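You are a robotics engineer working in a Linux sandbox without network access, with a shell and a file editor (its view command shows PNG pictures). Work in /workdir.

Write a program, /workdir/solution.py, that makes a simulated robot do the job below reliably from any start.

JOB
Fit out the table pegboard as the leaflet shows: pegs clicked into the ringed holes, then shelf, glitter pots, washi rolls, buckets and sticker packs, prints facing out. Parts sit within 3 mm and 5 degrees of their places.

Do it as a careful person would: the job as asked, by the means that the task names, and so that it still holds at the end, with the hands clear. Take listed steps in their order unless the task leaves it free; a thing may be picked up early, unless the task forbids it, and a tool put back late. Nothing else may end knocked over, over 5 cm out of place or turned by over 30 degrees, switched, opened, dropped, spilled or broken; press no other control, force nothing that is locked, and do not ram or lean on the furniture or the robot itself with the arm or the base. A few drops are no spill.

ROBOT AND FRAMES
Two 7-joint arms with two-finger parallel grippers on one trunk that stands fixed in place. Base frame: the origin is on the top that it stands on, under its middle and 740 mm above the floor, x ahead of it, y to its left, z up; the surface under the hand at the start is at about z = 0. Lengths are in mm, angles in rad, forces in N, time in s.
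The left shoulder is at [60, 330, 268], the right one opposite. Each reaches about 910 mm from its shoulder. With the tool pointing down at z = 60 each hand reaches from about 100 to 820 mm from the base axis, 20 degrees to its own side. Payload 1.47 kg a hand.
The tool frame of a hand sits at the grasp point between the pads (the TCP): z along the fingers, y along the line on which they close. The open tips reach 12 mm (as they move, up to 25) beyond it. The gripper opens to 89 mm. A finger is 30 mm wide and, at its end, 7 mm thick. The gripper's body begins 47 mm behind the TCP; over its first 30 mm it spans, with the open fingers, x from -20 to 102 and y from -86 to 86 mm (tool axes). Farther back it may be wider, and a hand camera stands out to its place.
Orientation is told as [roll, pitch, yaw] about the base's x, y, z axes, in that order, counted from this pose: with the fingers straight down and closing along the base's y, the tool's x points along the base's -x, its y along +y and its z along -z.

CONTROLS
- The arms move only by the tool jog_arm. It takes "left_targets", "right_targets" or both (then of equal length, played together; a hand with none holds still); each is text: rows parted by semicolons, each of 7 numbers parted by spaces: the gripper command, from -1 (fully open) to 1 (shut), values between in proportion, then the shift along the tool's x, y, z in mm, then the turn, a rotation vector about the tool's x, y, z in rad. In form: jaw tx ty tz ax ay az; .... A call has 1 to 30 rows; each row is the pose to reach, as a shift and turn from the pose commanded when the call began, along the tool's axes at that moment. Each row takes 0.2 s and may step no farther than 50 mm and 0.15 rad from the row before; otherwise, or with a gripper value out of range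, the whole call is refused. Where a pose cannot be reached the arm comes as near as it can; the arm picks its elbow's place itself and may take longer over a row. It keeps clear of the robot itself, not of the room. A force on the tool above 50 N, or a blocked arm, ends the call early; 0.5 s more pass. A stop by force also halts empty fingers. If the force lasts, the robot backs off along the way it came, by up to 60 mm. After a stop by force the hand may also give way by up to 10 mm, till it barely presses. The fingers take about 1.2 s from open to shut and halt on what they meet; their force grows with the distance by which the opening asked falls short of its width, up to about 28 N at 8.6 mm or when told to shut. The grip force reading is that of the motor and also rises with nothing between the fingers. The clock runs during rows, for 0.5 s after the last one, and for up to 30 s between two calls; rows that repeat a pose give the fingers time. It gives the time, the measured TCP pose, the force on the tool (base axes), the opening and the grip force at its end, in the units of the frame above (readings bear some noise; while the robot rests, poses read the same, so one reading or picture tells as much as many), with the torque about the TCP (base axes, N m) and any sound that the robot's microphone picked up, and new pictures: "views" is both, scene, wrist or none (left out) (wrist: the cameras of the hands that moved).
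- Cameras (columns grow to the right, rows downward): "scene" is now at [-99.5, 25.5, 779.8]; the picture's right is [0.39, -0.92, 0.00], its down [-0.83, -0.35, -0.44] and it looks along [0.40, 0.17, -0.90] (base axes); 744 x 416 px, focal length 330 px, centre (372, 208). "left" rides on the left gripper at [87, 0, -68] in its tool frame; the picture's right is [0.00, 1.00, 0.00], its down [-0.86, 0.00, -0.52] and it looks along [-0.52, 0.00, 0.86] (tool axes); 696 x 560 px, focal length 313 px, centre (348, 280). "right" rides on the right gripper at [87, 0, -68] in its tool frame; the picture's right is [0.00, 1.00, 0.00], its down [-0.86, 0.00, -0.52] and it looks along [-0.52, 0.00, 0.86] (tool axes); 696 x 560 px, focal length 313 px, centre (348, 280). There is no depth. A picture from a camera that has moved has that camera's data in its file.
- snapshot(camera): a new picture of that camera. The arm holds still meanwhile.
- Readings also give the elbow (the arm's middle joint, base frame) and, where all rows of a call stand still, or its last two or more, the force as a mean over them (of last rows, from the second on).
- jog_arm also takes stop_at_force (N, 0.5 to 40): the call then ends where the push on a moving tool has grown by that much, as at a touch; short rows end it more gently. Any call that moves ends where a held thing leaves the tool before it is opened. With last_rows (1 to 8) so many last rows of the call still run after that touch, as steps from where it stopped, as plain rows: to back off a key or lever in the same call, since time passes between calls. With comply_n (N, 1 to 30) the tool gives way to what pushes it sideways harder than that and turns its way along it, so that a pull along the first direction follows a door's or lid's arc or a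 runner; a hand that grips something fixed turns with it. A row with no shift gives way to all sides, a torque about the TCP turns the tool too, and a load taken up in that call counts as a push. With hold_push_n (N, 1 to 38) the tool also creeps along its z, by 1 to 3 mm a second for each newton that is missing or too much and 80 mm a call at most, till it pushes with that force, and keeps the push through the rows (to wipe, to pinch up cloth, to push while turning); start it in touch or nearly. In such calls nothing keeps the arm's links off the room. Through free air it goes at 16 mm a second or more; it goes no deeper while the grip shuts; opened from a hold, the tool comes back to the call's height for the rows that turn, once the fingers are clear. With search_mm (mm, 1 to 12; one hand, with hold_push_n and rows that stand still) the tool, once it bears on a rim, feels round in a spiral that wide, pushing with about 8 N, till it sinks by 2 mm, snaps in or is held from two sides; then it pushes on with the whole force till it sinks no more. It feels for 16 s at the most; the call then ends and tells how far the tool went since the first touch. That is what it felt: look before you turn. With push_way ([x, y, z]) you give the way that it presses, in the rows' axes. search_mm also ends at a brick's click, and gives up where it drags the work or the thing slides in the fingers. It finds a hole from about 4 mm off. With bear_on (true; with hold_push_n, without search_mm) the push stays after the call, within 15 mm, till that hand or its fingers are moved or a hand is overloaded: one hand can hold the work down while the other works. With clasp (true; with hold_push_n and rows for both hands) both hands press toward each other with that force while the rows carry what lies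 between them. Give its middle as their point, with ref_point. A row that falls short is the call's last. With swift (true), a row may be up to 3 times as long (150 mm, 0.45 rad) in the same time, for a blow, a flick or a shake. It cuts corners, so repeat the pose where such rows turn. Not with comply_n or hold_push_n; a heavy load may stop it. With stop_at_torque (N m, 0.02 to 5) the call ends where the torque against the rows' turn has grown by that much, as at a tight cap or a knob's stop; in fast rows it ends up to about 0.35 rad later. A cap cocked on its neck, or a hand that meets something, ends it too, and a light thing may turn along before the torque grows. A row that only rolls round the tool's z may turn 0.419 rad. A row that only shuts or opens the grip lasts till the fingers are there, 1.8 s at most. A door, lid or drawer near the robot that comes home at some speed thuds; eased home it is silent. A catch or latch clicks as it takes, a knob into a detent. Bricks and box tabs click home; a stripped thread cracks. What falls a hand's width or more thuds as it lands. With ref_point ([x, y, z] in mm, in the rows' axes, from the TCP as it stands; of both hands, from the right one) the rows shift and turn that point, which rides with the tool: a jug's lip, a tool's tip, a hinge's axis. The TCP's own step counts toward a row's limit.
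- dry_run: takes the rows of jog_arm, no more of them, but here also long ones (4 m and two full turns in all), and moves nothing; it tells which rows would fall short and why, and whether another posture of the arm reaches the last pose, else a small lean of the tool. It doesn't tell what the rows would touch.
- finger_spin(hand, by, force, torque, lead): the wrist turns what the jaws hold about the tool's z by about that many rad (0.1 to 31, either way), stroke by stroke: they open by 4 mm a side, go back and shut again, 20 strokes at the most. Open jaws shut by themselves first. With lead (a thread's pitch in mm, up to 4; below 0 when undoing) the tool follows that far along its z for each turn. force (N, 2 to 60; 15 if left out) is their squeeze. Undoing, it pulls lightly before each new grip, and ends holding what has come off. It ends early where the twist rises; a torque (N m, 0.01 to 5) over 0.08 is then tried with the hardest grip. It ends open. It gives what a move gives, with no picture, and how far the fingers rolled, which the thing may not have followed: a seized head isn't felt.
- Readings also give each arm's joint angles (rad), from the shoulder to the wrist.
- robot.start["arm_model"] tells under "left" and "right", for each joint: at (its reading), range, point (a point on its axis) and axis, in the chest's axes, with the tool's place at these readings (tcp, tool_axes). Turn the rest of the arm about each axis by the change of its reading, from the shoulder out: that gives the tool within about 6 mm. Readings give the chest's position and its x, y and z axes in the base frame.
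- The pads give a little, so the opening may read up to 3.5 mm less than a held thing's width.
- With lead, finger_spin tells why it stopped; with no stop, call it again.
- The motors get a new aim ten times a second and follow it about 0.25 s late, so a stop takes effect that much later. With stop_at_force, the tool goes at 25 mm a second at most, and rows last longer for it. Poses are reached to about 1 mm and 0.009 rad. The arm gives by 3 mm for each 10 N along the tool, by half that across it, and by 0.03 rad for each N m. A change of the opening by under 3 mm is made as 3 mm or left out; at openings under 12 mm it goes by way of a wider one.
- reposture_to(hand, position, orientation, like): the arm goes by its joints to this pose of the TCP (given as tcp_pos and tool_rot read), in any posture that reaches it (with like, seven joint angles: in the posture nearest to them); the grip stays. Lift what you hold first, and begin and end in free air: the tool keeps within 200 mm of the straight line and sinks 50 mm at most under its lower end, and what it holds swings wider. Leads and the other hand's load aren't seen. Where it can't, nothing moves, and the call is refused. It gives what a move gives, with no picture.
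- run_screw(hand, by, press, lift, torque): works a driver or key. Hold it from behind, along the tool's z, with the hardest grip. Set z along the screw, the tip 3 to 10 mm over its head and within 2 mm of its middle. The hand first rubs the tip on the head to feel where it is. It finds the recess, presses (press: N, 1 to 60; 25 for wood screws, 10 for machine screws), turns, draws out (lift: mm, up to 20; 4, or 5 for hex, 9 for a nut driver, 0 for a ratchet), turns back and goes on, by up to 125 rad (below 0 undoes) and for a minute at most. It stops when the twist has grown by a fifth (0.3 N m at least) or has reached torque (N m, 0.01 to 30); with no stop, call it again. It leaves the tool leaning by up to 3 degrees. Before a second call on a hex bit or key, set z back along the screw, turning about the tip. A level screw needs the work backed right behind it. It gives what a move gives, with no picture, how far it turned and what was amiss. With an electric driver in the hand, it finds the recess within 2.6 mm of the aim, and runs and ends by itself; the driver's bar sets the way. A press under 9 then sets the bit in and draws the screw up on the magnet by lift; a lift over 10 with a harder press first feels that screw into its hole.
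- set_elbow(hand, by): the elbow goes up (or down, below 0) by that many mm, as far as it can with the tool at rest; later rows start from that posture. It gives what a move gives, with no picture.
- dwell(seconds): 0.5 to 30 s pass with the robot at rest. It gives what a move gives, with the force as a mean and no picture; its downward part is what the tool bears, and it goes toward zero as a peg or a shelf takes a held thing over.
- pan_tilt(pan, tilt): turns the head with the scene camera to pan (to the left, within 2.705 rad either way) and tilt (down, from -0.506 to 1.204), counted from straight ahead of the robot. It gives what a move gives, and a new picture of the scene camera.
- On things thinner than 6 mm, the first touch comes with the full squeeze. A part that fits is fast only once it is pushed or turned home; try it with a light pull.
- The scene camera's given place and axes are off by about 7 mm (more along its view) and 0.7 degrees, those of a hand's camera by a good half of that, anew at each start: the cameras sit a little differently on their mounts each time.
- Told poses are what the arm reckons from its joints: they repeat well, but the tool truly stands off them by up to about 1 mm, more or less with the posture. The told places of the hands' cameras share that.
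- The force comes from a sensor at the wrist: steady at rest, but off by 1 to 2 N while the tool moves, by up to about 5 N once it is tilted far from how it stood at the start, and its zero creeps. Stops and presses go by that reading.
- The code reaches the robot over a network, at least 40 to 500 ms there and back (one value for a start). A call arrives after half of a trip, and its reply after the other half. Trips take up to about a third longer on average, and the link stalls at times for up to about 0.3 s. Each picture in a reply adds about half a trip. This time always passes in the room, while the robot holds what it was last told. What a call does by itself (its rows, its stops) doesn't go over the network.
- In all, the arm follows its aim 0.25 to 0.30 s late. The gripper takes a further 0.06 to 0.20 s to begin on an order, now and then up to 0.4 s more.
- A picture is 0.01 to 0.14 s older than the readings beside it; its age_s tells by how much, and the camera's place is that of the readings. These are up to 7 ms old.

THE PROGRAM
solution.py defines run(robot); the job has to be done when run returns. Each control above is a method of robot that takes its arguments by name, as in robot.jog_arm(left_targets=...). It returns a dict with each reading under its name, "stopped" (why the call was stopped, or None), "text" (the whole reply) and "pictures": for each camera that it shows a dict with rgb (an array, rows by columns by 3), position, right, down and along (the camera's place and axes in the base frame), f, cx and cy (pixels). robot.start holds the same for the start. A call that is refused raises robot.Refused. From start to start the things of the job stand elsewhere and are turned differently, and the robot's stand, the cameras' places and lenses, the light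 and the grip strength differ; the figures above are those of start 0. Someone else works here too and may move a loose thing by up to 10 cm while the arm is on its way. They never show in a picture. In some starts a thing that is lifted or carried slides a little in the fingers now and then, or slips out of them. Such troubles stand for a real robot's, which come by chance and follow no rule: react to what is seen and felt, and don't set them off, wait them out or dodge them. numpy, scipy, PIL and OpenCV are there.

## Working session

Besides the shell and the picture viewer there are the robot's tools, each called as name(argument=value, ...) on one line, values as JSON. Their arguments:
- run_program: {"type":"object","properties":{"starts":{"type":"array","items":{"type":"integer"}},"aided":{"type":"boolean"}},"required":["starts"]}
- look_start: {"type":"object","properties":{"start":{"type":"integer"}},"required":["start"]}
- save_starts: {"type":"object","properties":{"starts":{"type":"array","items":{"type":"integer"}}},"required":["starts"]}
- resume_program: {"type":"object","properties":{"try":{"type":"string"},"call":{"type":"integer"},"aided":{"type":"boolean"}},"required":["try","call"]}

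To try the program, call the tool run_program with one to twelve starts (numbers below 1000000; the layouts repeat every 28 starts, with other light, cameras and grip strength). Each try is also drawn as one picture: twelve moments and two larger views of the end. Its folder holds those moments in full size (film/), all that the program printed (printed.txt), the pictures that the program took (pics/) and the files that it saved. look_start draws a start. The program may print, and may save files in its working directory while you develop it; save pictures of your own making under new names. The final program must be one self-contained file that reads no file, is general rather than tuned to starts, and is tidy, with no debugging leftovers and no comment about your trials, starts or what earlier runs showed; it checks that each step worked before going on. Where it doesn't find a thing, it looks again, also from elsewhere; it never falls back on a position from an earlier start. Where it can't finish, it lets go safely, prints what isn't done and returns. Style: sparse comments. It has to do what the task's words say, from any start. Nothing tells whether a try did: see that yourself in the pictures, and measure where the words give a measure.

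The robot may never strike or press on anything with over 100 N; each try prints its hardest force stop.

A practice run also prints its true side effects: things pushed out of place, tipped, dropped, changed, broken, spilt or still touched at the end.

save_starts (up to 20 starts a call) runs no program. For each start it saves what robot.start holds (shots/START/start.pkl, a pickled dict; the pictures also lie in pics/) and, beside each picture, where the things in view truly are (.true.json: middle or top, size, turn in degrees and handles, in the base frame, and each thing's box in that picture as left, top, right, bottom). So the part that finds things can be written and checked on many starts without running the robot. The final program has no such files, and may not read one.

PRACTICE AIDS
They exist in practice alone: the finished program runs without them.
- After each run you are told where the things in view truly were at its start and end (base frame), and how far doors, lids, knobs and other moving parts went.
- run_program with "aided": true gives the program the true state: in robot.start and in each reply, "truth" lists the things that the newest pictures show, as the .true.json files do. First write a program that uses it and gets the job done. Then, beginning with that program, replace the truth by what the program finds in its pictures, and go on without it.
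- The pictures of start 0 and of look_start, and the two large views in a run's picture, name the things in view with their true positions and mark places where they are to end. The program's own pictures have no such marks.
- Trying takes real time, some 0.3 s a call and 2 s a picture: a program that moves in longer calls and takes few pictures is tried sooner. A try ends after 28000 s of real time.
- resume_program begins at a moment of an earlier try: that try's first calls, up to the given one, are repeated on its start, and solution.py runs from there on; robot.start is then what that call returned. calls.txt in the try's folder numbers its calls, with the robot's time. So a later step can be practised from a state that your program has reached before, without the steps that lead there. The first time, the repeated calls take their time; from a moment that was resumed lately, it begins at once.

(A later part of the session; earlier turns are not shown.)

```bash
cd /workdir && cat parts/60_eyes.py parts/70_stock.py parts/80_plan.py
```

```text
# ---------------------------------------------------------------- looking

SIGHT_TILT = turn(-X * 12 * DEG)
BOARD_SPREAD = np.array([8, 8, 4, 0.002, 0.002, 0.05])


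def towards(azimuth, elevation):
    return heading(azimuth * DEG) * np.cos(elevation * DEG) + Z * np.sin(elevation * DEG)


class Eyes:
    """Takes pictures, and knows the board and how the hands' cameras truly sit."""

    def __init__(self, rig):
        self.rig = rig
        self.mount = dict.fromkeys(("scene", *HANDS), np.eye(4))
        self.white = dict.fromkeys(("scene", *HANDS))
        self.told = {}
        for hand in HANDS:
            picture = rig.now["pictures"][hand]
            self.told[hand] = inv(rig.tool(hand)) @ frame(picture["position"], picture["along"], np.array(picture["right"], float))
        self.board = None

    def view(self, camera, picture=None):
        if picture is None:
            self.rig.come_to_rest()
            picture = self.rig.call("snapshot", camera=camera)["pictures"][camera]
        body = np.vstack([self.rig.body(hand, balls=hand_balls(self.rig.opening(hand))) for hand in HANDS])
        return View(picture, camera, self.mount[camera], self.white[camera], body)

    def aim(self, hand, target, eyes, costs=0.0, rolls=range(0, 360, 45)):
        """The easiest move that shows the target to the hand's camera from one of the given places."""
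        paths, prices = [], []
        for eye, cost in zip(eyes, np.zeros(len(eyes)) + costs):
            upright = frame(eye, target - eye, np.cross(target - eye, Z + 0.01 * X))
            for roll in rolls:
                paths.append([upright @ turn(Z * roll * DEG) @ SIGHT_TILT @ inv(self.told[hand])])
                prices.append(cost)
        return self.rig.choose(hand, paths, self.rig.tool_balls(hand), 25, costs=np.array(prices))

    def look(self, move):
        if move is None:
            raise Trouble("no place to look from")
        self.rig.travel(move.hand, move.first, move.path[0])
        return self.view(move.hand)

    def look_down(self, target, distance=340.0, elevations=(88, 75, 62), hands=None):
        """A picture of a spot on the table, by the hand that is nearer to it."""
        options = list(itertools.product(range(0, 360, 45), elevations))
        eyes = [target + towards(a, e) * distance for a, e in options]
        for hand in hands or sorted(HANDS, key=lambda h: norm(SHOULDER[h] - target) - 120 * self.rig.parked(OTHER[h])):
            try:
                self.rig.park(OTHER[hand])
                return self.look(self.aim(hand, target, eyes, [abs(elevations[0] - e) / 20 for _, e in options]))
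            except Trouble:
                continue
        return None

    def put_board(self, pose):
        self.board = pose
        self.rig.solids["board"] = BOARD.at(pose)
        self.rig.solids["surroundings"] = [(pose @ T, half, False) for T, half, _ in (BACK_WALL, LEAFLET, CLOTHES)]

    def find_board(self):
        seeds = spread_over(np.arange(440, 700, 8), np.arange(-400, 600, 8), [LOWEST_ROW], np.array([-8, 0, 8]) * DEG)
        picture = self.rig.now["pictures"]["scene"]
        for pan in (0.0, 0.4, -0.4, None):
            likely, pose = locate(BOARD_AFAR, "yellow", seeds, [self.view("scene", picture)], BOARD_SPREAD, count=1)[0]
            if likely > 0.4:
                pose[2, 3] = LOWEST_ROW
                return self.put_board(pose)
            if pan is None:
                raise Trouble("the pegboard was not found")
            picture = self.rig.call("pan_tilt", pan=pan, tilt=1.0)["pictures"]["scene"]

    def board_views(self, hand):
        """Three pictures of the board from unlike poses, each with the board's pose in it."""
        target = apply(self.board, hole(3, 1.4))
        target[1] += np.clip(SHOULDER[hand][1] - target[1], -90, 90)
        found = []
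        for azimuth, elevation, rolls in ((215, 25, (-70, -90)), (180, 40, (0, 180)), (145, 25, (70, 90)), (180, 25, (0, 45, -45)), (180, 55, (0, 180))):
            options = list(itertools.product((0, 15, -15, 30, -30, 50, -50), (0, 15, 30), (260, 330, 420)))
            eyes = [target + towards(azimuth + a, elevation + e) * d for a, e, d in options]
            costs = [abs(a) / 15 + e / 20 + (d - 260) / 100 for a, e, d in options]
            try:
                view = self.look(self.aim(hand, target, eyes, costs, rolls))
            except Trouble:
                continue
            seeds = self.board @ spread_over(np.arange(-28, 29, 4), np.arange(-168, 169, 4), (-5, 0, 5), [0])
            likely, pose = locate(BOARD, None, seeds, [view], (4, 4, 4, 0.01, 0.01, 0.02), count=1)[0]
            if likely > 0.4:
                found.append((view, pose))
                self.put_board(shift((*pose[:2, 3], LOWEST_ROW)) @ turn(Z * rotvec_of(pose)[2]))
            if len(found) == 3:
                break
        if len(found) < 2:
            raise Trouble(f"the {hand} camera does not see the pegboard")
        return found

    def calibrate(self, found, others=()):
        """Fits the board's pose and the cameras' mounts to all pictures of its holes."""
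        start = shift(np.median([pose[:3, 3] for _, pose in found], 0) * (1, 1, 0) + LOWEST_ROW * Z)
        start = start @ turn(Z * np.median([rotvec_of(pose)[2] for _, pose in found]))
        views = [view for view, _ in found]

        def mount(x, hand):
            return nudge(x[6:12] if hand == "left" else x[12:])

        sigma = np.r_[8, 8, 0.7, 0.001, 0.001, 0.02, np.tile([4, 4, 4, 0.01, 0.01, 0.01], 2)]
        sights = [(view, BOARD, lambda x, view=view: inv(view.told @ mount(x, view.camera)) @ start @ nudge(x[:6])) for view in views]
        x = adjust(sights, sigma, (2, 1.5, 1, 0.8, 0.8), guesses=[inv(view.pose) @ pose for view, pose in found])
        self.put_board(start @ nudge(x[:6]))
        spots = apply(self.board, BOARD.patches["white"][:, :3])
        for hand in {view.camera for view in views}:
            self.mount[hand] = mount(x, hand)
        for view in [*views, *others]:
            view.pose = view.told @ self.mount[view.camera]
        for hand in {view.camera for view in views}:
            shades = [sample(v.rgb, v.pixels(apply(inv(v.pose), spots[v.sees(spots)]))) for v in views if v.camera == hand]
            self.white[hand] = np.median(np.vstack(shades), 0)
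        for view in [*views, *others]:
            view.balance(self.white[view.camera])



# ---------------------------------------------------------------- what lies where

class Thing:
    """Something on the table. A part has a place: its pose on the board, or on the shelf for a pot."""

    def __init__(self, name, kind, colour=None, place=None):
        self.name, self.kind, self.colour, self.place = name, kind, colour, place
        self.pose = None
        self.done = False


def leaflet():
    """The parts in the order in which they go on."""
    def on(column, row, out, up, pose):
        return shift(hole(column, row) + (-out, 0, up)) @ pose

    across = turn(-Z * np.pi / 2)
    parts = [Thing(f"peg {n + 1}", PEG, "wood", on(*ring, PEG_OUT - 42.5, 0, OUT_OF_BOARD)) for n, ring in enumerate(RINGED)]
    parts.append(Thing("shelf", SHELF, "wood", on(1, 2, 30, 9.5, across)))
    parts += [Thing(f"{colour} pot", POT, colour, shift((x, 0, 24.5))) for colour, x in (("gold", -60), ("pink", 0), ("blue", 60))]
    parts += [Thing(f"{colour} roll", ROLL, colour, on(n, 0, 38, -8.5, OUT_OF_BOARD)) for n, colour in enumerate(("black", "pink", "teal"))]
    parts += [Thing(f"{colour} bucket", BUCKET, colour, on(n, 1, 42.5, -39, across)) for colour, n in (("teal", 4), ("red", 6))]
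    parts += [Thing(f"{name} pack", PACK, colour, on(n, 3, 28, -35.5, across)) for name, colour, n in (("star", "black", 4), ("dot", "white", 6))]
    return parts


PEG_OUT = 65.0
RESTING = np.array([4, 4, 0.3, 0.006, 0.006, 0.1])
LEANING = np.array([4, 4, 2.5, 0.04, 0.04, 0.1])


class Stock:
    """Finds the things on the table and keeps the model of the room up to date."""

    def __init__(self, rig, eyes):
        self.rig, self.eyes = rig, eyes
        self.trays = [Thing(f"tray {n}", TRAY) for n in (1, 2)]
        self.block, self.rack = Thing("peg block", BLOCK), Thing("rack", RACK)
        self.parts = leaflet()
        self.shelf = self.of(SHELF)[0]

    def of(self, kind):
        return [part for part in self.parts if part.kind is kind]

    def goal(self, part):
        return (self.shelf.pose if part.kind is POT else self.eyes.board) @ part.place

    def note(self, thing, pose):
        thing.pose = pose
        self.rig.solids[thing.name] = [] if pose is None else thing.kind.at(pose)
        self.rig.solids["floors"] = [TABLE] + [box(t.pose, (*TRAY_INSIDE * 2, TRAY_FLOOR * 2)) for t in self.trays if t.pose is not None]

    def floor(self, points):
        height = np.zeros(len(points))
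        for tray in self.trays:
            if tray.pose is not None:
                height[(abs(apply(inv(tray.pose), points)[:, :2]) < TRAY_INSIDE).all(1)] = TRAY_FLOOR
        return height

    def hiders(self, *things):
        return self.rig.room(("floors", "surroundings", "unknown", "board", *(thing.name for thing in (*things, *self.trays))))

    def spots(self, spacing, around=None, radius=None):
        """A grid over the top in front of the board, off the robot and the fixed things."""
        points = np.array(list(itertools.product(np.arange(-620, 0, spacing), np.arange(-560, 560, spacing), [-LOWEST_ROW])))
        points = apply(self.eyes.board, points)
        keep = points[:, 0] > -40
        if around is not None:
            keep &= norm(points[:, :2] - around[:2], axis=1) < radius
        fixed = TRUNK[:1] + list(COLUMN.values()) + self.rig.solids["surroundings"]
        return points[keep & (clearance(columns(points + 20 * Z, 0)[:, None], fixed) > 0)]

    def seeds(self, thing, around=None, radius=None):
        """The poses in which a thing may rest."""
        kind = thing.kind
        if kind is PACK:
            leans = [turn(Z * yaw) @ turn(-X * 7 * DEG) @ shift(47.5 * Z) for yaw in (0, np.pi)]
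            return np.array([self.rack.pose @ shift((x, y, 0)) @ T for x in range(-80, 81, 4) for y in (-3, 0, 3) for T in leans])
        points = self.spots(kind.spacing, around, radius)
        if kind is not TRAY:
            points = points[clearance(columns(points + 14 * Z, 0)[:, None], self.hiders(thing)) > 0]
        points[:, 2] = 0 if kind is TRAY else self.floor(points)
        poses = np.tile(np.array(kind.rests), (len(points), 1, 1))
        poses[:, :3, 3] += np.repeat(points, len(kind.rests), 0)
        return poses

    def find(self, thing, views, seeds):
        """Looks for a thing near the seeds; notes it and says so where it is found."""
        kind, hiders = thing.kind, self.hiders(thing)
        spread = LEANING if kind in (SHELF, PACK) else RESTING
        found = locate(kind, thing.colour, seeds, views, spread, solids=hiders) if len(seeds) and views else []
        if not found:
            return False
        likely, pose = found[0]
        if kind is BUCKET:
            turned = pose @ spins(72)[:36]
            pose = fit(kind, turned[likeness(kind, thing.colour, turned, views).argmax()], views, spread, reaches=(2, 1.2, 0.8, 0.8), solids=hiders)
            likely = likeness(kind, thing.colour, pose[None], views, True, hiders)[0]
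        thing.likely = likely
        if likely > kind.sure:
            self.note(thing, pose)
        return likely > kind.sure

    def take_stock(self, views):
        """Seeks all that has not been found yet; returns what is still missing."""
        for tray in self.trays:
            if tray.pose is None:
                seeds = self.seeds(tray)
                for known in (t.pose for t in self.trays if t.pose is not None):
                    seeds = seeds[norm(seeds[:, :2, 3] - known[:2, 3], axis=1) > 220]
                self.find(tray, views, seeds)
        things = [self.block, self.shelf, *self.of(ROLL), *self.of(BUCKET), *self.of(POT), self.rack, *self.of(PACK)]
        for thing in things:
            if thing.pose is None and not (thing.kind is PACK and self.rack.pose is None):
                if self.find(thing, views, self.seeds(thing)) and thing is self.block:
                    for peg, socket in zip(self.of(PEG), SOCKETS):
                        self.note(peg, thing.pose @ shift(socket + 42.5 * Z))
        return [thing for thing in self.trays + things if thing.pose is None]

    def survey(self):
        rig, eyes = self.rig, self.eyes
        eyes.find_board()
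        rig.solids["unknown"] = [box(shift((400, 0, 0)), (900, 3000, 230))]
        boards, views = [], []
        for hand in ("right", "left"):
            rig.park(OTHER[hand])
            boards += eyes.board_views(hand)
            for out in (190, 400):
                target = apply(eyes.board, (-out, 260 * SIDE[hand], 15 - LOWEST_ROW))
                views += filter(None, [eyes.look_down(target, hands=[hand])])
        eyes.calibrate(boards, views)
        unseen = self.spots(50)
        for _ in range(8):
            missing = self.take_stock(views)
            if not missing:
                break
            shown = sum(view.sees(unseen) / np.maximum(norm(unseen - view.pose[:3, 3], axis=1) / 400, 1) ** 4 for view in views)
            need = np.exp(-2 * shown - (norm(apply(inv(eyes.board), unseen)[:, :2] + (300, 0), axis=1) / 520) ** 4)
            target = unseen[(np.exp(-(norm(unseen[:, None] - unseen, axis=2) / 110) ** 2) @ need).argmax()]
            view = eyes.look_down(target, elevations=(70, 55, 88))
            views += filter(None, [view])
            unseen = unseen if view else unseen[norm(unseen - target, axis=1) > 120]
        del rig.solids["unknown"]

    def confirm(self, part, view):
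        """Fits a loose part afresh in a close view; False where it is not there."""
        hiders = self.hiders(part)
        spread = LEANING if part.kind in (SHELF, PACK) else RESTING
        pose = fit(part.kind, part.pose, [view], spread, reaches=(4, 2.5, 1.5, 0.8, 0.8), solids=hiders)
        part.likely = likeness(part.kind, part.colour, pose[None], [view], True, hiders)[0]
        if part.likely > part.kind.sure:
            self.note(part, pose)
        return part.likely > part.kind.sure
# ---------------------------------------------------------------- choosing hands and grasps

Plan = namedtuple("Plan", "cost hand grasp move")
Meeting = namedtuple("Meeting", "cost give take grasp")
APPROACH, WITHDRAW, MARGIN = 75.0, 70.0, 2.0


def back(T, distance):
    return T @ shift(-distance * Z)


class Planner:
    """Finds how a part gets from where it is to its place: in one hand, by passing it on, or by setting it down."""

    def __init__(self, rig, stock):
        self.rig, self.stock = rig, stock
        self.failed = []

    def parked(self, hand):
        return self.rig.barred(hand, self.rig.joints(hand) if self.rig.parked(hand) else PARK[hand], hand_balls(FULL_OPEN))

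    def costs(self, hand, paths):
        """Paths like those that failed come last."""
        costs = np.zeros(len(paths))
        for failed_hand, T in self.failed:
            alike = (norm(paths[:, :, :3, 3] - T[:3, 3], axis=2) < 15) & ((paths[:, :, :3, :3] * T[:3, :3]).sum((2, 3)) > 2.85)
            costs += 2.0 * alike.any(1) * (failed_hand == hand)
        return costs

    def pick_paths(self, part, pose, grasp):
        up = pose[:3, 2] if pose[2, 2] > 0.95 else Z
        return np.array([[back(T, APPROACH), T, shift(up * part.kind.lift) @ T] for T in pose @ part.kind.twins @ grasp.pose])

    def place_paths(self, part, grasp):
        board = self.stock.eyes.board[:3, :3]
        tools = self.stock.goal(part) @ part.kind.lean @ part.kind.twins @ grasp.pose
        return np.array([[shift(board @ offset) @ T for offset in part.kind.entry] + [T, back(T, WITHDRAW)] for T in tools])

    def guess(self, hand, part, grasp, paths):
        return grasp.cost + self.rig.rate(hand, paths, hand_balls(grasp.gape), MARGIN, [part.name], costs=self.costs(hand, paths))[1].min()

    def move(self, hand, part, grasp, paths, near=None):
        return self.rig.choose(hand, paths, hand_balls(grasp.gape), MARGIN, [part.name], near, self.costs(hand, paths), self.parked(OTHER[hand]))

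    def placing(self, hand, part, grasp, near=None):
        return self.move(hand, part, grasp, self.place_paths(part, grasp), near)

    def placers(self, part):
        """(guessed cost, hand, grasp) for each way in which the part can be held while it goes on."""
        ways = [(self.guess(hand, part, g, self.place_paths(part, g)), hand, g) for hand in HANDS for g in part.kind.grasps]
        return sorted((way for way in ways if np.isfinite(way[0])), key=lambda way: way[0])

    def pickers(self, part, pose, among=None):
        among = among or [(0, hand, g) for hand in HANDS for g in part.kind.grasps]
        ways = [(cost + self.guess(hand, part, g, self.pick_paths(part, pose, g)), hand, g) for cost, hand, g in among]
        return sorted((way for way in ways if np.isfinite(way[0])), key=lambda way: way[0])

    def direct(self, part, pose, placers):
        best = None
        for guess, hand, grasp in self.pickers(part, pose, placers)[:10] if placers else ():
            if best and guess > best.cost - 0.3:
                break
            pick = self.move(hand, part, grasp, self.pick_paths(part, pose, grasp))
            place = pick and self.placing(hand, part, grasp, pick.last)
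            if place and (best is None or pick.cost + place.cost + 2 * grasp.cost < best.cost):
                best = Plan(pick.cost + place.cost + 2 * grasp.cost, hand, grasp, pick)
        return best

    def meeting(self, hand, part, grasp, placers):
        """Where and how the other hand can take the part over."""
        taker, pairs = OTHER[hand], []
        held = [placed(back(grasp.pose, d), hand_balls(w)) for d, w in ((0, grasp.width), (0, grasp.gape), (25, grasp.gape), (60, grasp.gape))]
        for cost, _, wanted in (way for way in placers if way[1] == taker):
            for twin in part.kind.twins:
                T = twin @ wanted.pose
                taking = [placed(back(T, d), hand_balls(w)) for d, w in ((0, wanted.width), (0, wanted.gape), (30, wanted.gape), (60, wanted.gape))]
                room = min(ball_gap(np.vstack(held), taking[0]), ball_gap(held[0], np.vstack(taking)))
                if room > 4:
                    pairs.append((cost + max(14 - room, 0) / 5, wanted._replace(pose=T)))
        spots = [shift((x, y, z)) for x, y, z in itertools.product((300, 370), (0, -90, 90), (240,))]
        poses = np.array([spot @ spin for spot in spots for spin in spins(12)])
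        gives = np.array([[T, back(T, WITHDRAW)] for T in poses @ grasp.pose])
        holding = np.vstack([hand_balls(grasp.gape), placed(inv(grasp.pose), part.kind.load)])
        give_guess = self.rig.rate(hand, gives, holding, 25, [part.name], costs=self.costs(hand, gives))[1]
        for cost, wanted in sorted(pairs, key=lambda pair: pair[0])[:4]:
            takes = np.array([[back(T, APPROACH), T] for T in poses @ wanted.pose])
            guess = give_guess + self.rig.rate(taker, takes, hand_balls(wanted.gape), 25, [part.name], costs=self.costs(taker, takes))[1]
            for n in np.argsort(guess)[:min(4, np.isfinite(guess).sum())]:
                give = self.rig.choose(hand, gives[n:n + 1], holding, 25, [part.name], other=self.parked(taker))
                take = give and self.rig.choose(taker, takes[n:n + 1], hand_balls(wanted.gape), 25, [part.name],
                                                other=self.rig.barred(hand, give.first, NO_LOAD))
                if take and self.placing(taker, part, wanted, take.last):
                    return Meeting(cost + give.cost + take.cost, give, take, wanted)
        return None

    def passed(self, part, pose, placers):
        takers = {hand for _, hand, _ in placers}
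        for _, hand, grasp in [way for way in self.pickers(part, pose) if OTHER[way[1]] in takers][:8]:
            pick = self.move(hand, part, grasp, self.pick_paths(part, pose, grasp))
            meeting = pick and self.meeting(hand, part, grasp, placers)
            if meeting:
                return Plan(pick.cost + meeting.cost, hand, grasp, pick)
        return None

    def onward(self, part, pose, placers):
        return self.direct(part, pose, placers) or part.kind is SHELF and self.passed(part, pose, placers) or None

    def staging(self, hand, part, grasp, placers):
        """A move that sets the part down on a free spot from which it can go on, and its pose there."""
        stock, kind = self.stock, part.kind
        if not kind.stands or not placers:
            return None
        spots = stock.spots(30)
        spots = spots[(spots[:, 0] > 150) & (spots[:, 0] < stock.eyes.board[0, 3] - 130)]
        spots[:, 2] = stock.floor(spots)
        poses = np.array([shift(spot) @ rest for spot in spots for rest in kind.stands])
        room = clearance(placed(poses, kind.load), self.rig.room(("floors", part.name)))
        far = np.max([norm(poses[:, :2, 3] - SHOULDER[h][:2], axis=1) for h in HANDS], 0)
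        order = np.argsort(far / 100 + np.maximum(55 - room, 0) / 12 + 1e3 * (room < 14))[:(room >= 14).sum()]
        for _ in range(10):
            if not len(order):
                break
            pose = poses[order[0]]
            put = self.move(hand, part, grasp, self.pick_paths(part, pose, grasp)[:, ::-1])
            if put and self.onward(part, pose, placers):
                return put
            alike = (norm(poses[order, :3, 3] - pose[:3, 3], axis=1) < 70) & (abs(poses[order, :3, 0] @ pose[:3, 0]) > 0.8)
            order = order[~alike]
        return None

    def fetching(self, part):
        """How to pick the part up."""
        placers = self.placers(part)
        plan = self.onward(part, part.pose, placers)
        if plan:
            return plan
        for cost, hand, grasp in self.pickers(part, part.pose)[:8]:
            pick = self.move(hand, part, grasp, self.pick_paths(part, part.pose, grasp))
            if pick and self.staging(hand, part, grasp, placers):
                return Plan(cost + 10, hand, grasp, pick)
        return None
```

```bash
cd /workdir && cat dev/common.py dev/e5.py tmp/dbg.py tmp/sv.py tmp/pl.py tmp/lay.py tmp/crop.py tmp/mo.py
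```

```text
# ================= dev helpers
import time as _time, pickle as _pickle
np.set_printoptions(suppress=True, precision=2, linewidth=170)
def truth(rig, name, near=None):
    ts = [t for t in rig.truths if name in t['name']]
    return ts if near is None else min(ts, key=lambda t: norm(np.array(t['centre']) - near))
LOG=open('log.txt','w')
_call = Rig.call
def _logged(self, control, **a):
    try:
        r = _call(self, control, **a)
    except Trouble as e:
        LOG.write(f'!! {e} {a}\n'); raise
    if 'truth' in r and r['truth']:
        self.truths = r['truth']['things'] if isinstance(r['truth'], dict) else r['truth']
    self.calls = getattr(self, 'calls', 0) + 1
    notes=[l for l in r.get('text','').split('\n') if not l.startswith(('time','left_','right_','chest','head pan','truth','left joints','right joints')) and l.strip()]
    LOG.write(f"#{self.calls} {control} { {k:(v if 'targets' not in k else v.count(';')+1) for k,v in a.items()} } t={r.get('time')} {notes} "+' '.join(f"{h[0]}:{r[h+'_tcp_pos']} F{r[h+'_contact_force']} w{r[h+'_opening']} q{r[h+'_joint angles']}" for h in HANDS if 'time' in r and (h==a.get('hand') or h+'_targets' in a))+'\n'); LOG.flush()
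    h = a.get('hand') or ('left' if 'left_targets' in a else 'right' if 'right_targets' in a else None)
    if h and VERBOSE and 'time' in r:
        extra = {k: v for k, v in r.items() if k not in self.robot.start and k not in ('truth', 'pictures') and 'allow a turn' not in k}
        dq = np.round(abs(self.joints(h) - a['like']).max(), 2) if 'like' in a else ''
        print(f"   #{self.calls} {r['time']:.0f}s {control[:4]} {h[0]} {r[h+'_tcp_pos']} F{r[h+'_contact_force']} w{r[h+'_opening']} g{r[h+'_grasp_force']} {dq} {r['stopped'] or ''} {extra or ''}")
    return r
Rig.call = _logged
VERBOSE = True
SHOTS=[]
_view=Eyes.view
def _kept(self,camera,picture=None):
    v=_view(self,camera,picture); r=self.rig
    v.n=len(SHOTS)
    SHOTS.append(dict(camera=camera,told=v.told,f=v.f,centre=v.centre,jpg=cv2.imencode('.png',v.rgb)[1],now={k:x for k,x in r.now.items() if k not in('pictures','truth','text')},truth=getattr(r,'truths',None),call=getattr(r,'calls',0),tag=TAG[0]))
    return v
TAG=['']
Eyes.view=_kept
def dump(eyes,**more): _pickle.dump(dict(shots=SHOTS,mount=eyes.mount,white=eyes.white,board=eyes.board,told=eyes.told,**more),open('shots.pkl','wb'))


_expect=Rig.expect
def _exp(self,hand,T):
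    try: _expect(self,hand,T)
    except Trouble as e:
        print('   !!',e,np.round(gap(self.tool(hand),T),3),'call',self.calls)
        raise
Rig.expect=_exp
def run(robot):
    global VERBOSE; VERBOSE=False
    rig=Rig(robot); eyes=Eyes(rig)
    eyes.find_board()
    rig.solids['unknown']=[box(shift((400,0,0)),(500,3000,210))]
    found=[];tops=[]
    def T(): return rig.now['time']
    try:
        for h in ('right','left'):
            rig.park(OTHER[h])
            TAG[0]='board'; found+=eyes.board_views(h); t0=T()
            s=SIDE[h]; TAG[0]='table'
            for t in ((-190,s*260,-80),(-400,s*260,-90)):
                v=eyes.look_down(apply(eyes.board,t),hands=[h]); tops+=[v] if v else []
            print(h,len(found),len(tops),t0,T())
        eyes.calibrate(found,tops)
        print(eyes.board[:3,3],rotvec_of(eyes.board)/DEG,[round(float(likeness(BOARD,None,eyes.board[None],[v])[0]),2) for v,_ in found])
    finally: dump(eyes)
import sys,json,pickle,time; sys.path.insert(0,'.'); sys.path.insert(0,'tmp')
from solution import *
from PIL import Image
np.set_printoptions(suppress=True,precision=2,linewidth=170)
def body_of(now):
    class R: start=now
    r=Rig(R); return np.vstack([r.body(h) for h in HANDS])
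def draw(view,items,mask=True,sc=1):
    im=cv2.resize(view.rgb.copy(),None,fx=sc,fy=sc,interpolation=cv2.INTER_CUBIC)
    if mask:
        m=cv2.resize((view.body_depth<9000).astype(np.uint8),None,fx=CELL*sc,fy=CELL*sc,interpolation=cv2.INTER_NEAREST)
        cv2.drawContours(im,cv2.findContours(m,cv2.RETR_LIST,cv2.CHAIN_APPROX_NONE)[0],-1,(0,160,255),1)
    for shape,T,*c in items:
        _,_,uv,n,seen=(v[0] for v in view.trace(shape,(inv(view.pose)@T)[None]))
        for p in uv[seen]: cv2.circle(im,tuple(((p*sc-.5)*16).astype(int).tolist()),14,c[0] if c else (255,0,255),-1,cv2.LINE_AA,4)
    return im
def sheet(ims,cols,out='tmp/m0.png',sc=1):
    h=max(i.shape[0] for i in ims);w=max(i.shape[1] for i in ims);M=np.zeros((h*-(-len(ims)//cols),w*cols,3),np.uint8)
    for k,i in enumerate(ims): M[h*(k//cols):h*(k//cols)+i.shape[0],w*(k%cols):w*(k%cols)+i.shape[1]]=i
    Image.fromarray(cv2.resize(M,None,fx=sc,fy=sc,interpolation=cv2.INTER_AREA)).save(out)
def load_run(d):
    D=pickle.load(open(d+'/shots.pkl','rb'))
    def view(i):
        s=D['shots'][i];T=s['told']
        p=dict(position=T[:3,3],along=T[:3,2],right=T[:3,0],f=s['f'],cx=s['centre'][0],cy=s['centre'][1],rgb=cv2.imdecode(s['jpg'],1))
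        return View(p,s['camera'],D['mount'][s['camera']],D['white'][s['camera']],body_of(s['now']))
    D['view']=view;return D
def kind_of(t):
    n=t['name']
    k=PEG if 'peg' in n else POT if 'glitter' in n else ROLL if 'roll' in n else BUCKET if 'bucket' in n else PACK if 'pack' in n else SHELF
    c={'beech':'wood','pot':'wood','star':'black','dot':'white'}.get(n.split()[0],n.split()[0])
    T=shift(np.array(t['centre'],float)-(0,0,.5 if k in(PEG,ROLL) else 0))@turn(Z*t['yaw']*DEG)
    if k is PACK: T=T@turn(-X*t['tilt']*DEG)
    return k,c,T
from dbg import *
from lay import layout
def mk(D):
    class R: start=dict(D['shots'][-1]['now'])
    rig=Rig(R); eyes=Eyes.__new__(Eyes); eyes.rig=rig; eyes.mount=D['mount']; eyes.white=D['white']; eyes.told=D['told']; eyes.put_board(D['board']); return rig,eyes
def world(n):
    st=pickle.load(open(f'shots/{n}/start.pkl','rb'))
    class R: start=st
    rig=Rig(R); eyes=Eyes(rig); eyes.put_board(pickle.load(open('tmp/boards.pkl','rb'))[n]); S=Stock(rig,eyes); L=layout(n)
    for h in HANDS: rig.now={**rig.now,h+'_joint angles':list(PARK[h])}
    pegs=[t for t in L if 'peg' in t['name']]; B=shift((*pegs[4]['centre'][:2],6))@turn(Z*(pegs[4]['yaw']-90)*DEG)
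    S.note(S.block,B); S.note(S.trays[0],B@shift((-57.5,-45,-6)))
    for p,s in zip(S.of(PEG),SOCKETS): S.note(p,B@shift(s+42.5*Z))
    pk=[t for t in L if 'pack' in t['name']]; c=np.mean([t['centre'] for t in pk],0); K=shift((c[0],c[1],6))@turn(Z*pk[0]['yaw']*DEG)@shift((0,-4,0))
    S.note(S.rack,K); S.note(S.trays[1],K@turn(Z*np.pi/2)@shift((-101,0,-6)))
    for t in L:
        k,c,T=kind_of(t)
        if k is not PEG: S.note([p for p in S.of(k) if p.colour==c][0],T)
    return rig,eyes,S
from sv import *
kinds=sys.argv[1].split(',')
for n in map(int,sys.argv[2:]):
    rig,eyes,S=world(n); P=Planner(rig,S); o=f'{n} yc{eyes.board[1,3]:.0f}:'
    for p in S.parts:
        if p.pose is None: continue
        if kinds==['all'] or any(k in p.name for k in kinds):
            t0=time.time(); pl=P.fetching(p)
            how='-' if not pl else 'S' if pl.cost>10 and not P.onward(p,p.pose,P.placers(p)) else ''
            o+=f' {p.name.replace(" ","")[:7]} '+(f'{how}{pl.hand[0]}{pl.cost:.1f}g{[g is pl.grasp for g in p.kind.grasps].index(True)}' if pl else 'NONE')+f'({time.time()-t0:.0f}s)'
        S.note(p,S.goal(p))
    print(o,flush=True)
import json,glob,numpy as np
def layout(n):
    T=[]
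    for f in sorted(glob.glob(f'shots/{n}/pics/*.true.json')):
        for t in json.load(open(f))['things']:
            if not any(t['name']==u['name'] and t['centre']==u['centre'] for u in T): T.append(t)
    return T
if __name__=='__main__':
    for n in range(28):
        T=layout(n); g=lambda s:[t for t in T if s in t['name']]
        pk=np.mean([t['centre'] for t in g('pack')],0); pg=np.array([t['centre'] for t in g('peg')])
        f=lambda ts,yaw=False:' '.join('%d,%d'%(t['centre'][0],t['centre'][1])+('/%d'%t['yaw'] if yaw else '')+('t' if t['foot_top_z'][0]>3 else '') for t in ts)
        print(n,'pegs',len(pg),pg.mean(0)[:2].round().astype(int).tolist(),int(g('peg')[0]['yaw']),'rack',pk[:2].round().astype(int).tolist(),int(g('pack')[0]['yaw']),'| sh',f(g('shelf'),1),'| pots',f(g('glitter')),'| rolls',f(g('roll')),'| bk',f(g('bucket'),1))
import sys,numpy as np,cv2
from PIL import Image
# crop.py out gain  file x0 y0 x1 y1 scale [file ...]
out,gain=sys.argv[1],float(sys.argv[2]); a=sys.argv[3:]; ims=[]
while a:
    f,x0,y0,x1,y1,s=a[0],*map(int,a[1:6]); a=a[6:]
    im=np.array(Image.open(f).convert('RGB'))[y0:y1,x0:x1]
    im=cv2.resize(im,None,fx=s,fy=s,interpolation=cv2.INTER_CUBIC); im=(255*(im/255.)**(1/gain)).astype(np.uint8)
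    st=10 if s>=4 else 20
    for x in range(-(-x0//st)*st,x1,st):
        cv2.line(im,((x-x0)*s,0),((x-x0)*s,6),(0,255,0)); 
        if x%(2*st)==0: cv2.putText(im,str(x),((x-x0)*s-10,16),0,.35,(0,255,0))
    for y in range(-(-y0//st)*st,y1,st):
        cv2.line(im,(0,(y-y0)*s),(6,(y-y0)*s),(0,255,0))
        if y%(2*st)==0: cv2.putText(im,str(y),(8,(y-y0)*s+4),0,.35,(0,255,0))
    ims.append(im)
W=1800;rows=[[]]
for im in ims:
    if sum(i.shape[1] for i in rows[-1])+im.shape[1]>W and rows[-1]: rows.append([])
    rows[-1].append(im)
H=sum(max(i.shape[0] for i in r) for r in rows);W=max(sum(i.shape[1] for i in r) for r in rows)
M=np.zeros((H,W,3),np.uint8);y=0
for r in rows:
    x=0
    for i in r: M[y:y+i.shape[0],x:x+i.shape[1]]=i;x+=i.shape[1]
    y+=max(i.shape[0] for i in r)
Image.fromarray(M).save(out)
import sys,numpy as np
from PIL import Image,ImageDraw
# usage: mo.py out cols scale rot180 files...
out,cols,sc,flip=sys.argv[1],int(sys.argv[2]),float(sys.argv[3]),int(sys.argv[4]); fs=sys.argv[5:]
ims=[]
for f in fs:
    im=Image.open(f).convert('RGB')
    if flip: im=im.rotate(180)
    im=im.resize((int(im.width*sc),int(im.height*sc)),Image.LANCZOS)
    ImageDraw.Draw(im).text((4,4),f.split('/')[-1][:-4],fill=(255,0,255)); ims.append(im)
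w=max(i.width for i in ims);h=max(i.height for i in ims)
M=Image.new('RGB',(w*cols,h*((len(ims)+cols-1)//cols)))
for k,i in enumerate(ims): M.paste(i,(w*(k%cols),h*(k//cols)))
M.save(out)
```

View /workdir/start0/pics/000_scene.png

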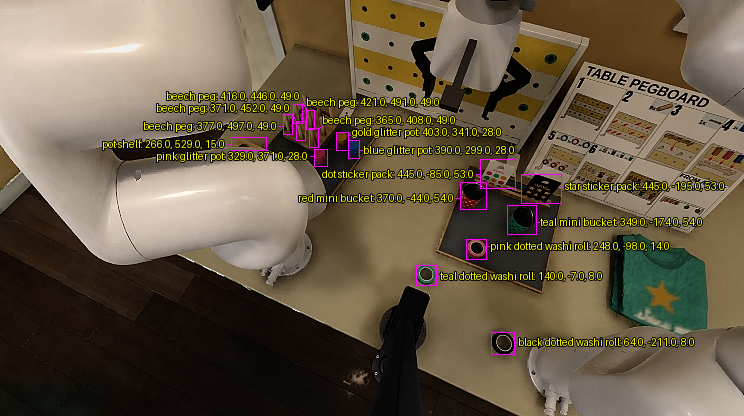

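```bash
cd /workdir && ls runs/ runs/006_start0/pics | head -90; python3 tmp/mo.py tmp/m0.png 2 1 0 runs/006_start0/pics/038*.png runs/006_start0/pics/042*.png runs/006_start0/pics/046*.png runs/006_start0/pics/051*.png; cat shots/0/pics/000_scene.true.json | head -c 2500
```

```text
runs/:
002_start1
004_start0
005_start0
006_start0
007_start0
008_start0
009_start0
010_start0
011_start0
012_start19
012_start2
013_start0
013_start17
013_start19
013_start21
013_start24
013_start4
014_start19
015_start19
016_start0
017_start0

runs/006_start0/pics:
000_left.json
000_left.png
000_right.json
000_right.png
000_scene.json
000_scene.png
008_left.json
008_left.png
010_left.json
010_left.png
012_left.json
012_left.png
015_left.json
015_left.png
016_right.json
016_right.png
018_left.json
018_left.png
020_left.json
020_left.png
025_right.json
025_right.png
027_right.json
027_right.png
028_right.json
028_right.png
029_right.json
029_right.png
031_right.json
031_right.png
032_right.json
032_right.png
038_right.json
038_right.png
042_right.json
042_right.png
046_right.json
046_right.png
049_right.json
049_right.png
051_right.json
051_right.png
052_right.json
052_right.png
{"time_s": 0.0, "things": [{"name": "pot shelf", "centre": [266.0, 529.0, 15.0], "size": [190.0, 54.0, 23.0], "yaw": -96.0, "tilt": 2, "foot_top_z": [1.0, 29.0], "box": [231, 137, 266, 150]}, {"name": "gold glitter pot", "centre": [403.0, 341.0, 28.0], "size": [30.0, 30.0, 44.0], "yaw": -8.0, "tilt": 0, "foot_top_z": [6.0, 50.0], "box": [336, 132, 348, 150]}, {"name": "pink glitter pot", "centre": [329.0, 371.0, 28.0], "size": [30.0, 30.0, 44.0], "yaw": 72.0, "tilt": 0, "foot_top_z": [6.0, 50.0], "box": [314, 149, 327, 166]}, {"name": "blue glitter pot", "centre": [390.0, 299.0, 28.0], "size": [30.0, 30.0, 44.0], "yaw":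 -10.0, "tilt": 0, "foot_top_z": [6.0, 50.0], "box": [348, 140, 359, 158]}, {"name": "black dotted washi roll", "centre": [64.0, -211.0, 8.0], "size": [44.0, 44.0, 15.0], "yaw": 40.0, "tilt": 0, "foot_top_z": [0.0, 15.0], "box": [491, 332, 514, 354]}, {"name": "pink dotted washi roll", "centre": [248.0, -98.0, 14.0], "size": [44.0, 44.0, 15.0], "yaw": 157.0, "tilt": 0, "foot_top_z": [6.0, 21.0], "box": [466, 239, 486, 259]}, {"name": "teal dotted washi roll", "centre": [140.0, -7.0, 8.0], "size": [44.0, 44.0, 15.0], "yaw": 154.0, "tilt": 0, "foot_top_z": [0.0, 15.0], "box": [416, 265, 436, 285]}, {"name": "teal mini bucket", "centre": [349.0, -174.0, 54.0], "size": [59.0, 51.0, 96.0], "yaw": 39.0, "tilt": 0, "foot_top_z": [6.0, 102.0], "box": [507, 205, 536, 234]}, {"name": "red mini bucket", "centre": [370.0, -44.0, 54.0], "size": [59.0, 51.0, 96.0], "yaw": 90.0, "tilt": 0, "foot_top_z": [6.0, 102.0], "box": [460, 182, 486, 209]}, {"name": "star sticker pack", "centre": [445.0, -195.0, 53.0], "size": [62.0, 4.0, 95.0], "yaw": -90.0, "tilt": 7, "foot_top_z": [6.0, 101.0], "box": [521, 174, 561, 203]}, {"name": "dot sticker pack", "centre": [445.0, -85.0, 53.0], "size": [62.0, 4.0, 95.0], "yaw": -90.0, "tilt": 7, "foot_top_z": [6.0, 101.0], "box": [480, 159, 515, 188]}, {"name": "beech peg", "centre": [377.0, 497.0, 49.0], "size": [12.0, 12.0, 85.0], "yaw": 82.0, "tilt": 0, "foot_top_z": [6.0, 91.0], "box": [283, 114, 292, 134]}, {"name": "beech peg", "centre": [371.0, 452.0, 49.0], "size": [12.0, 12.0, 85.0], "yaw": 82.0, "tilt": 0, "foot_top_z": [6.0, 91.0], "box": [296, 121, 305, 140]}, {"name": "beech peg", "centre": [365.0, 408.0, 49.0], "size": [12.0, 12.0, 85.0], "yaw": 82.0, "tilt": 0, "foot_top_z": [6.0, 91.0], "box": [309, 128, 318, 147]}, {"name": "beech peg",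 "centre": [421.0, 491.0, 49.0], "size": [12.0, 12.0, 85.0], "yaw": 82.0,
```

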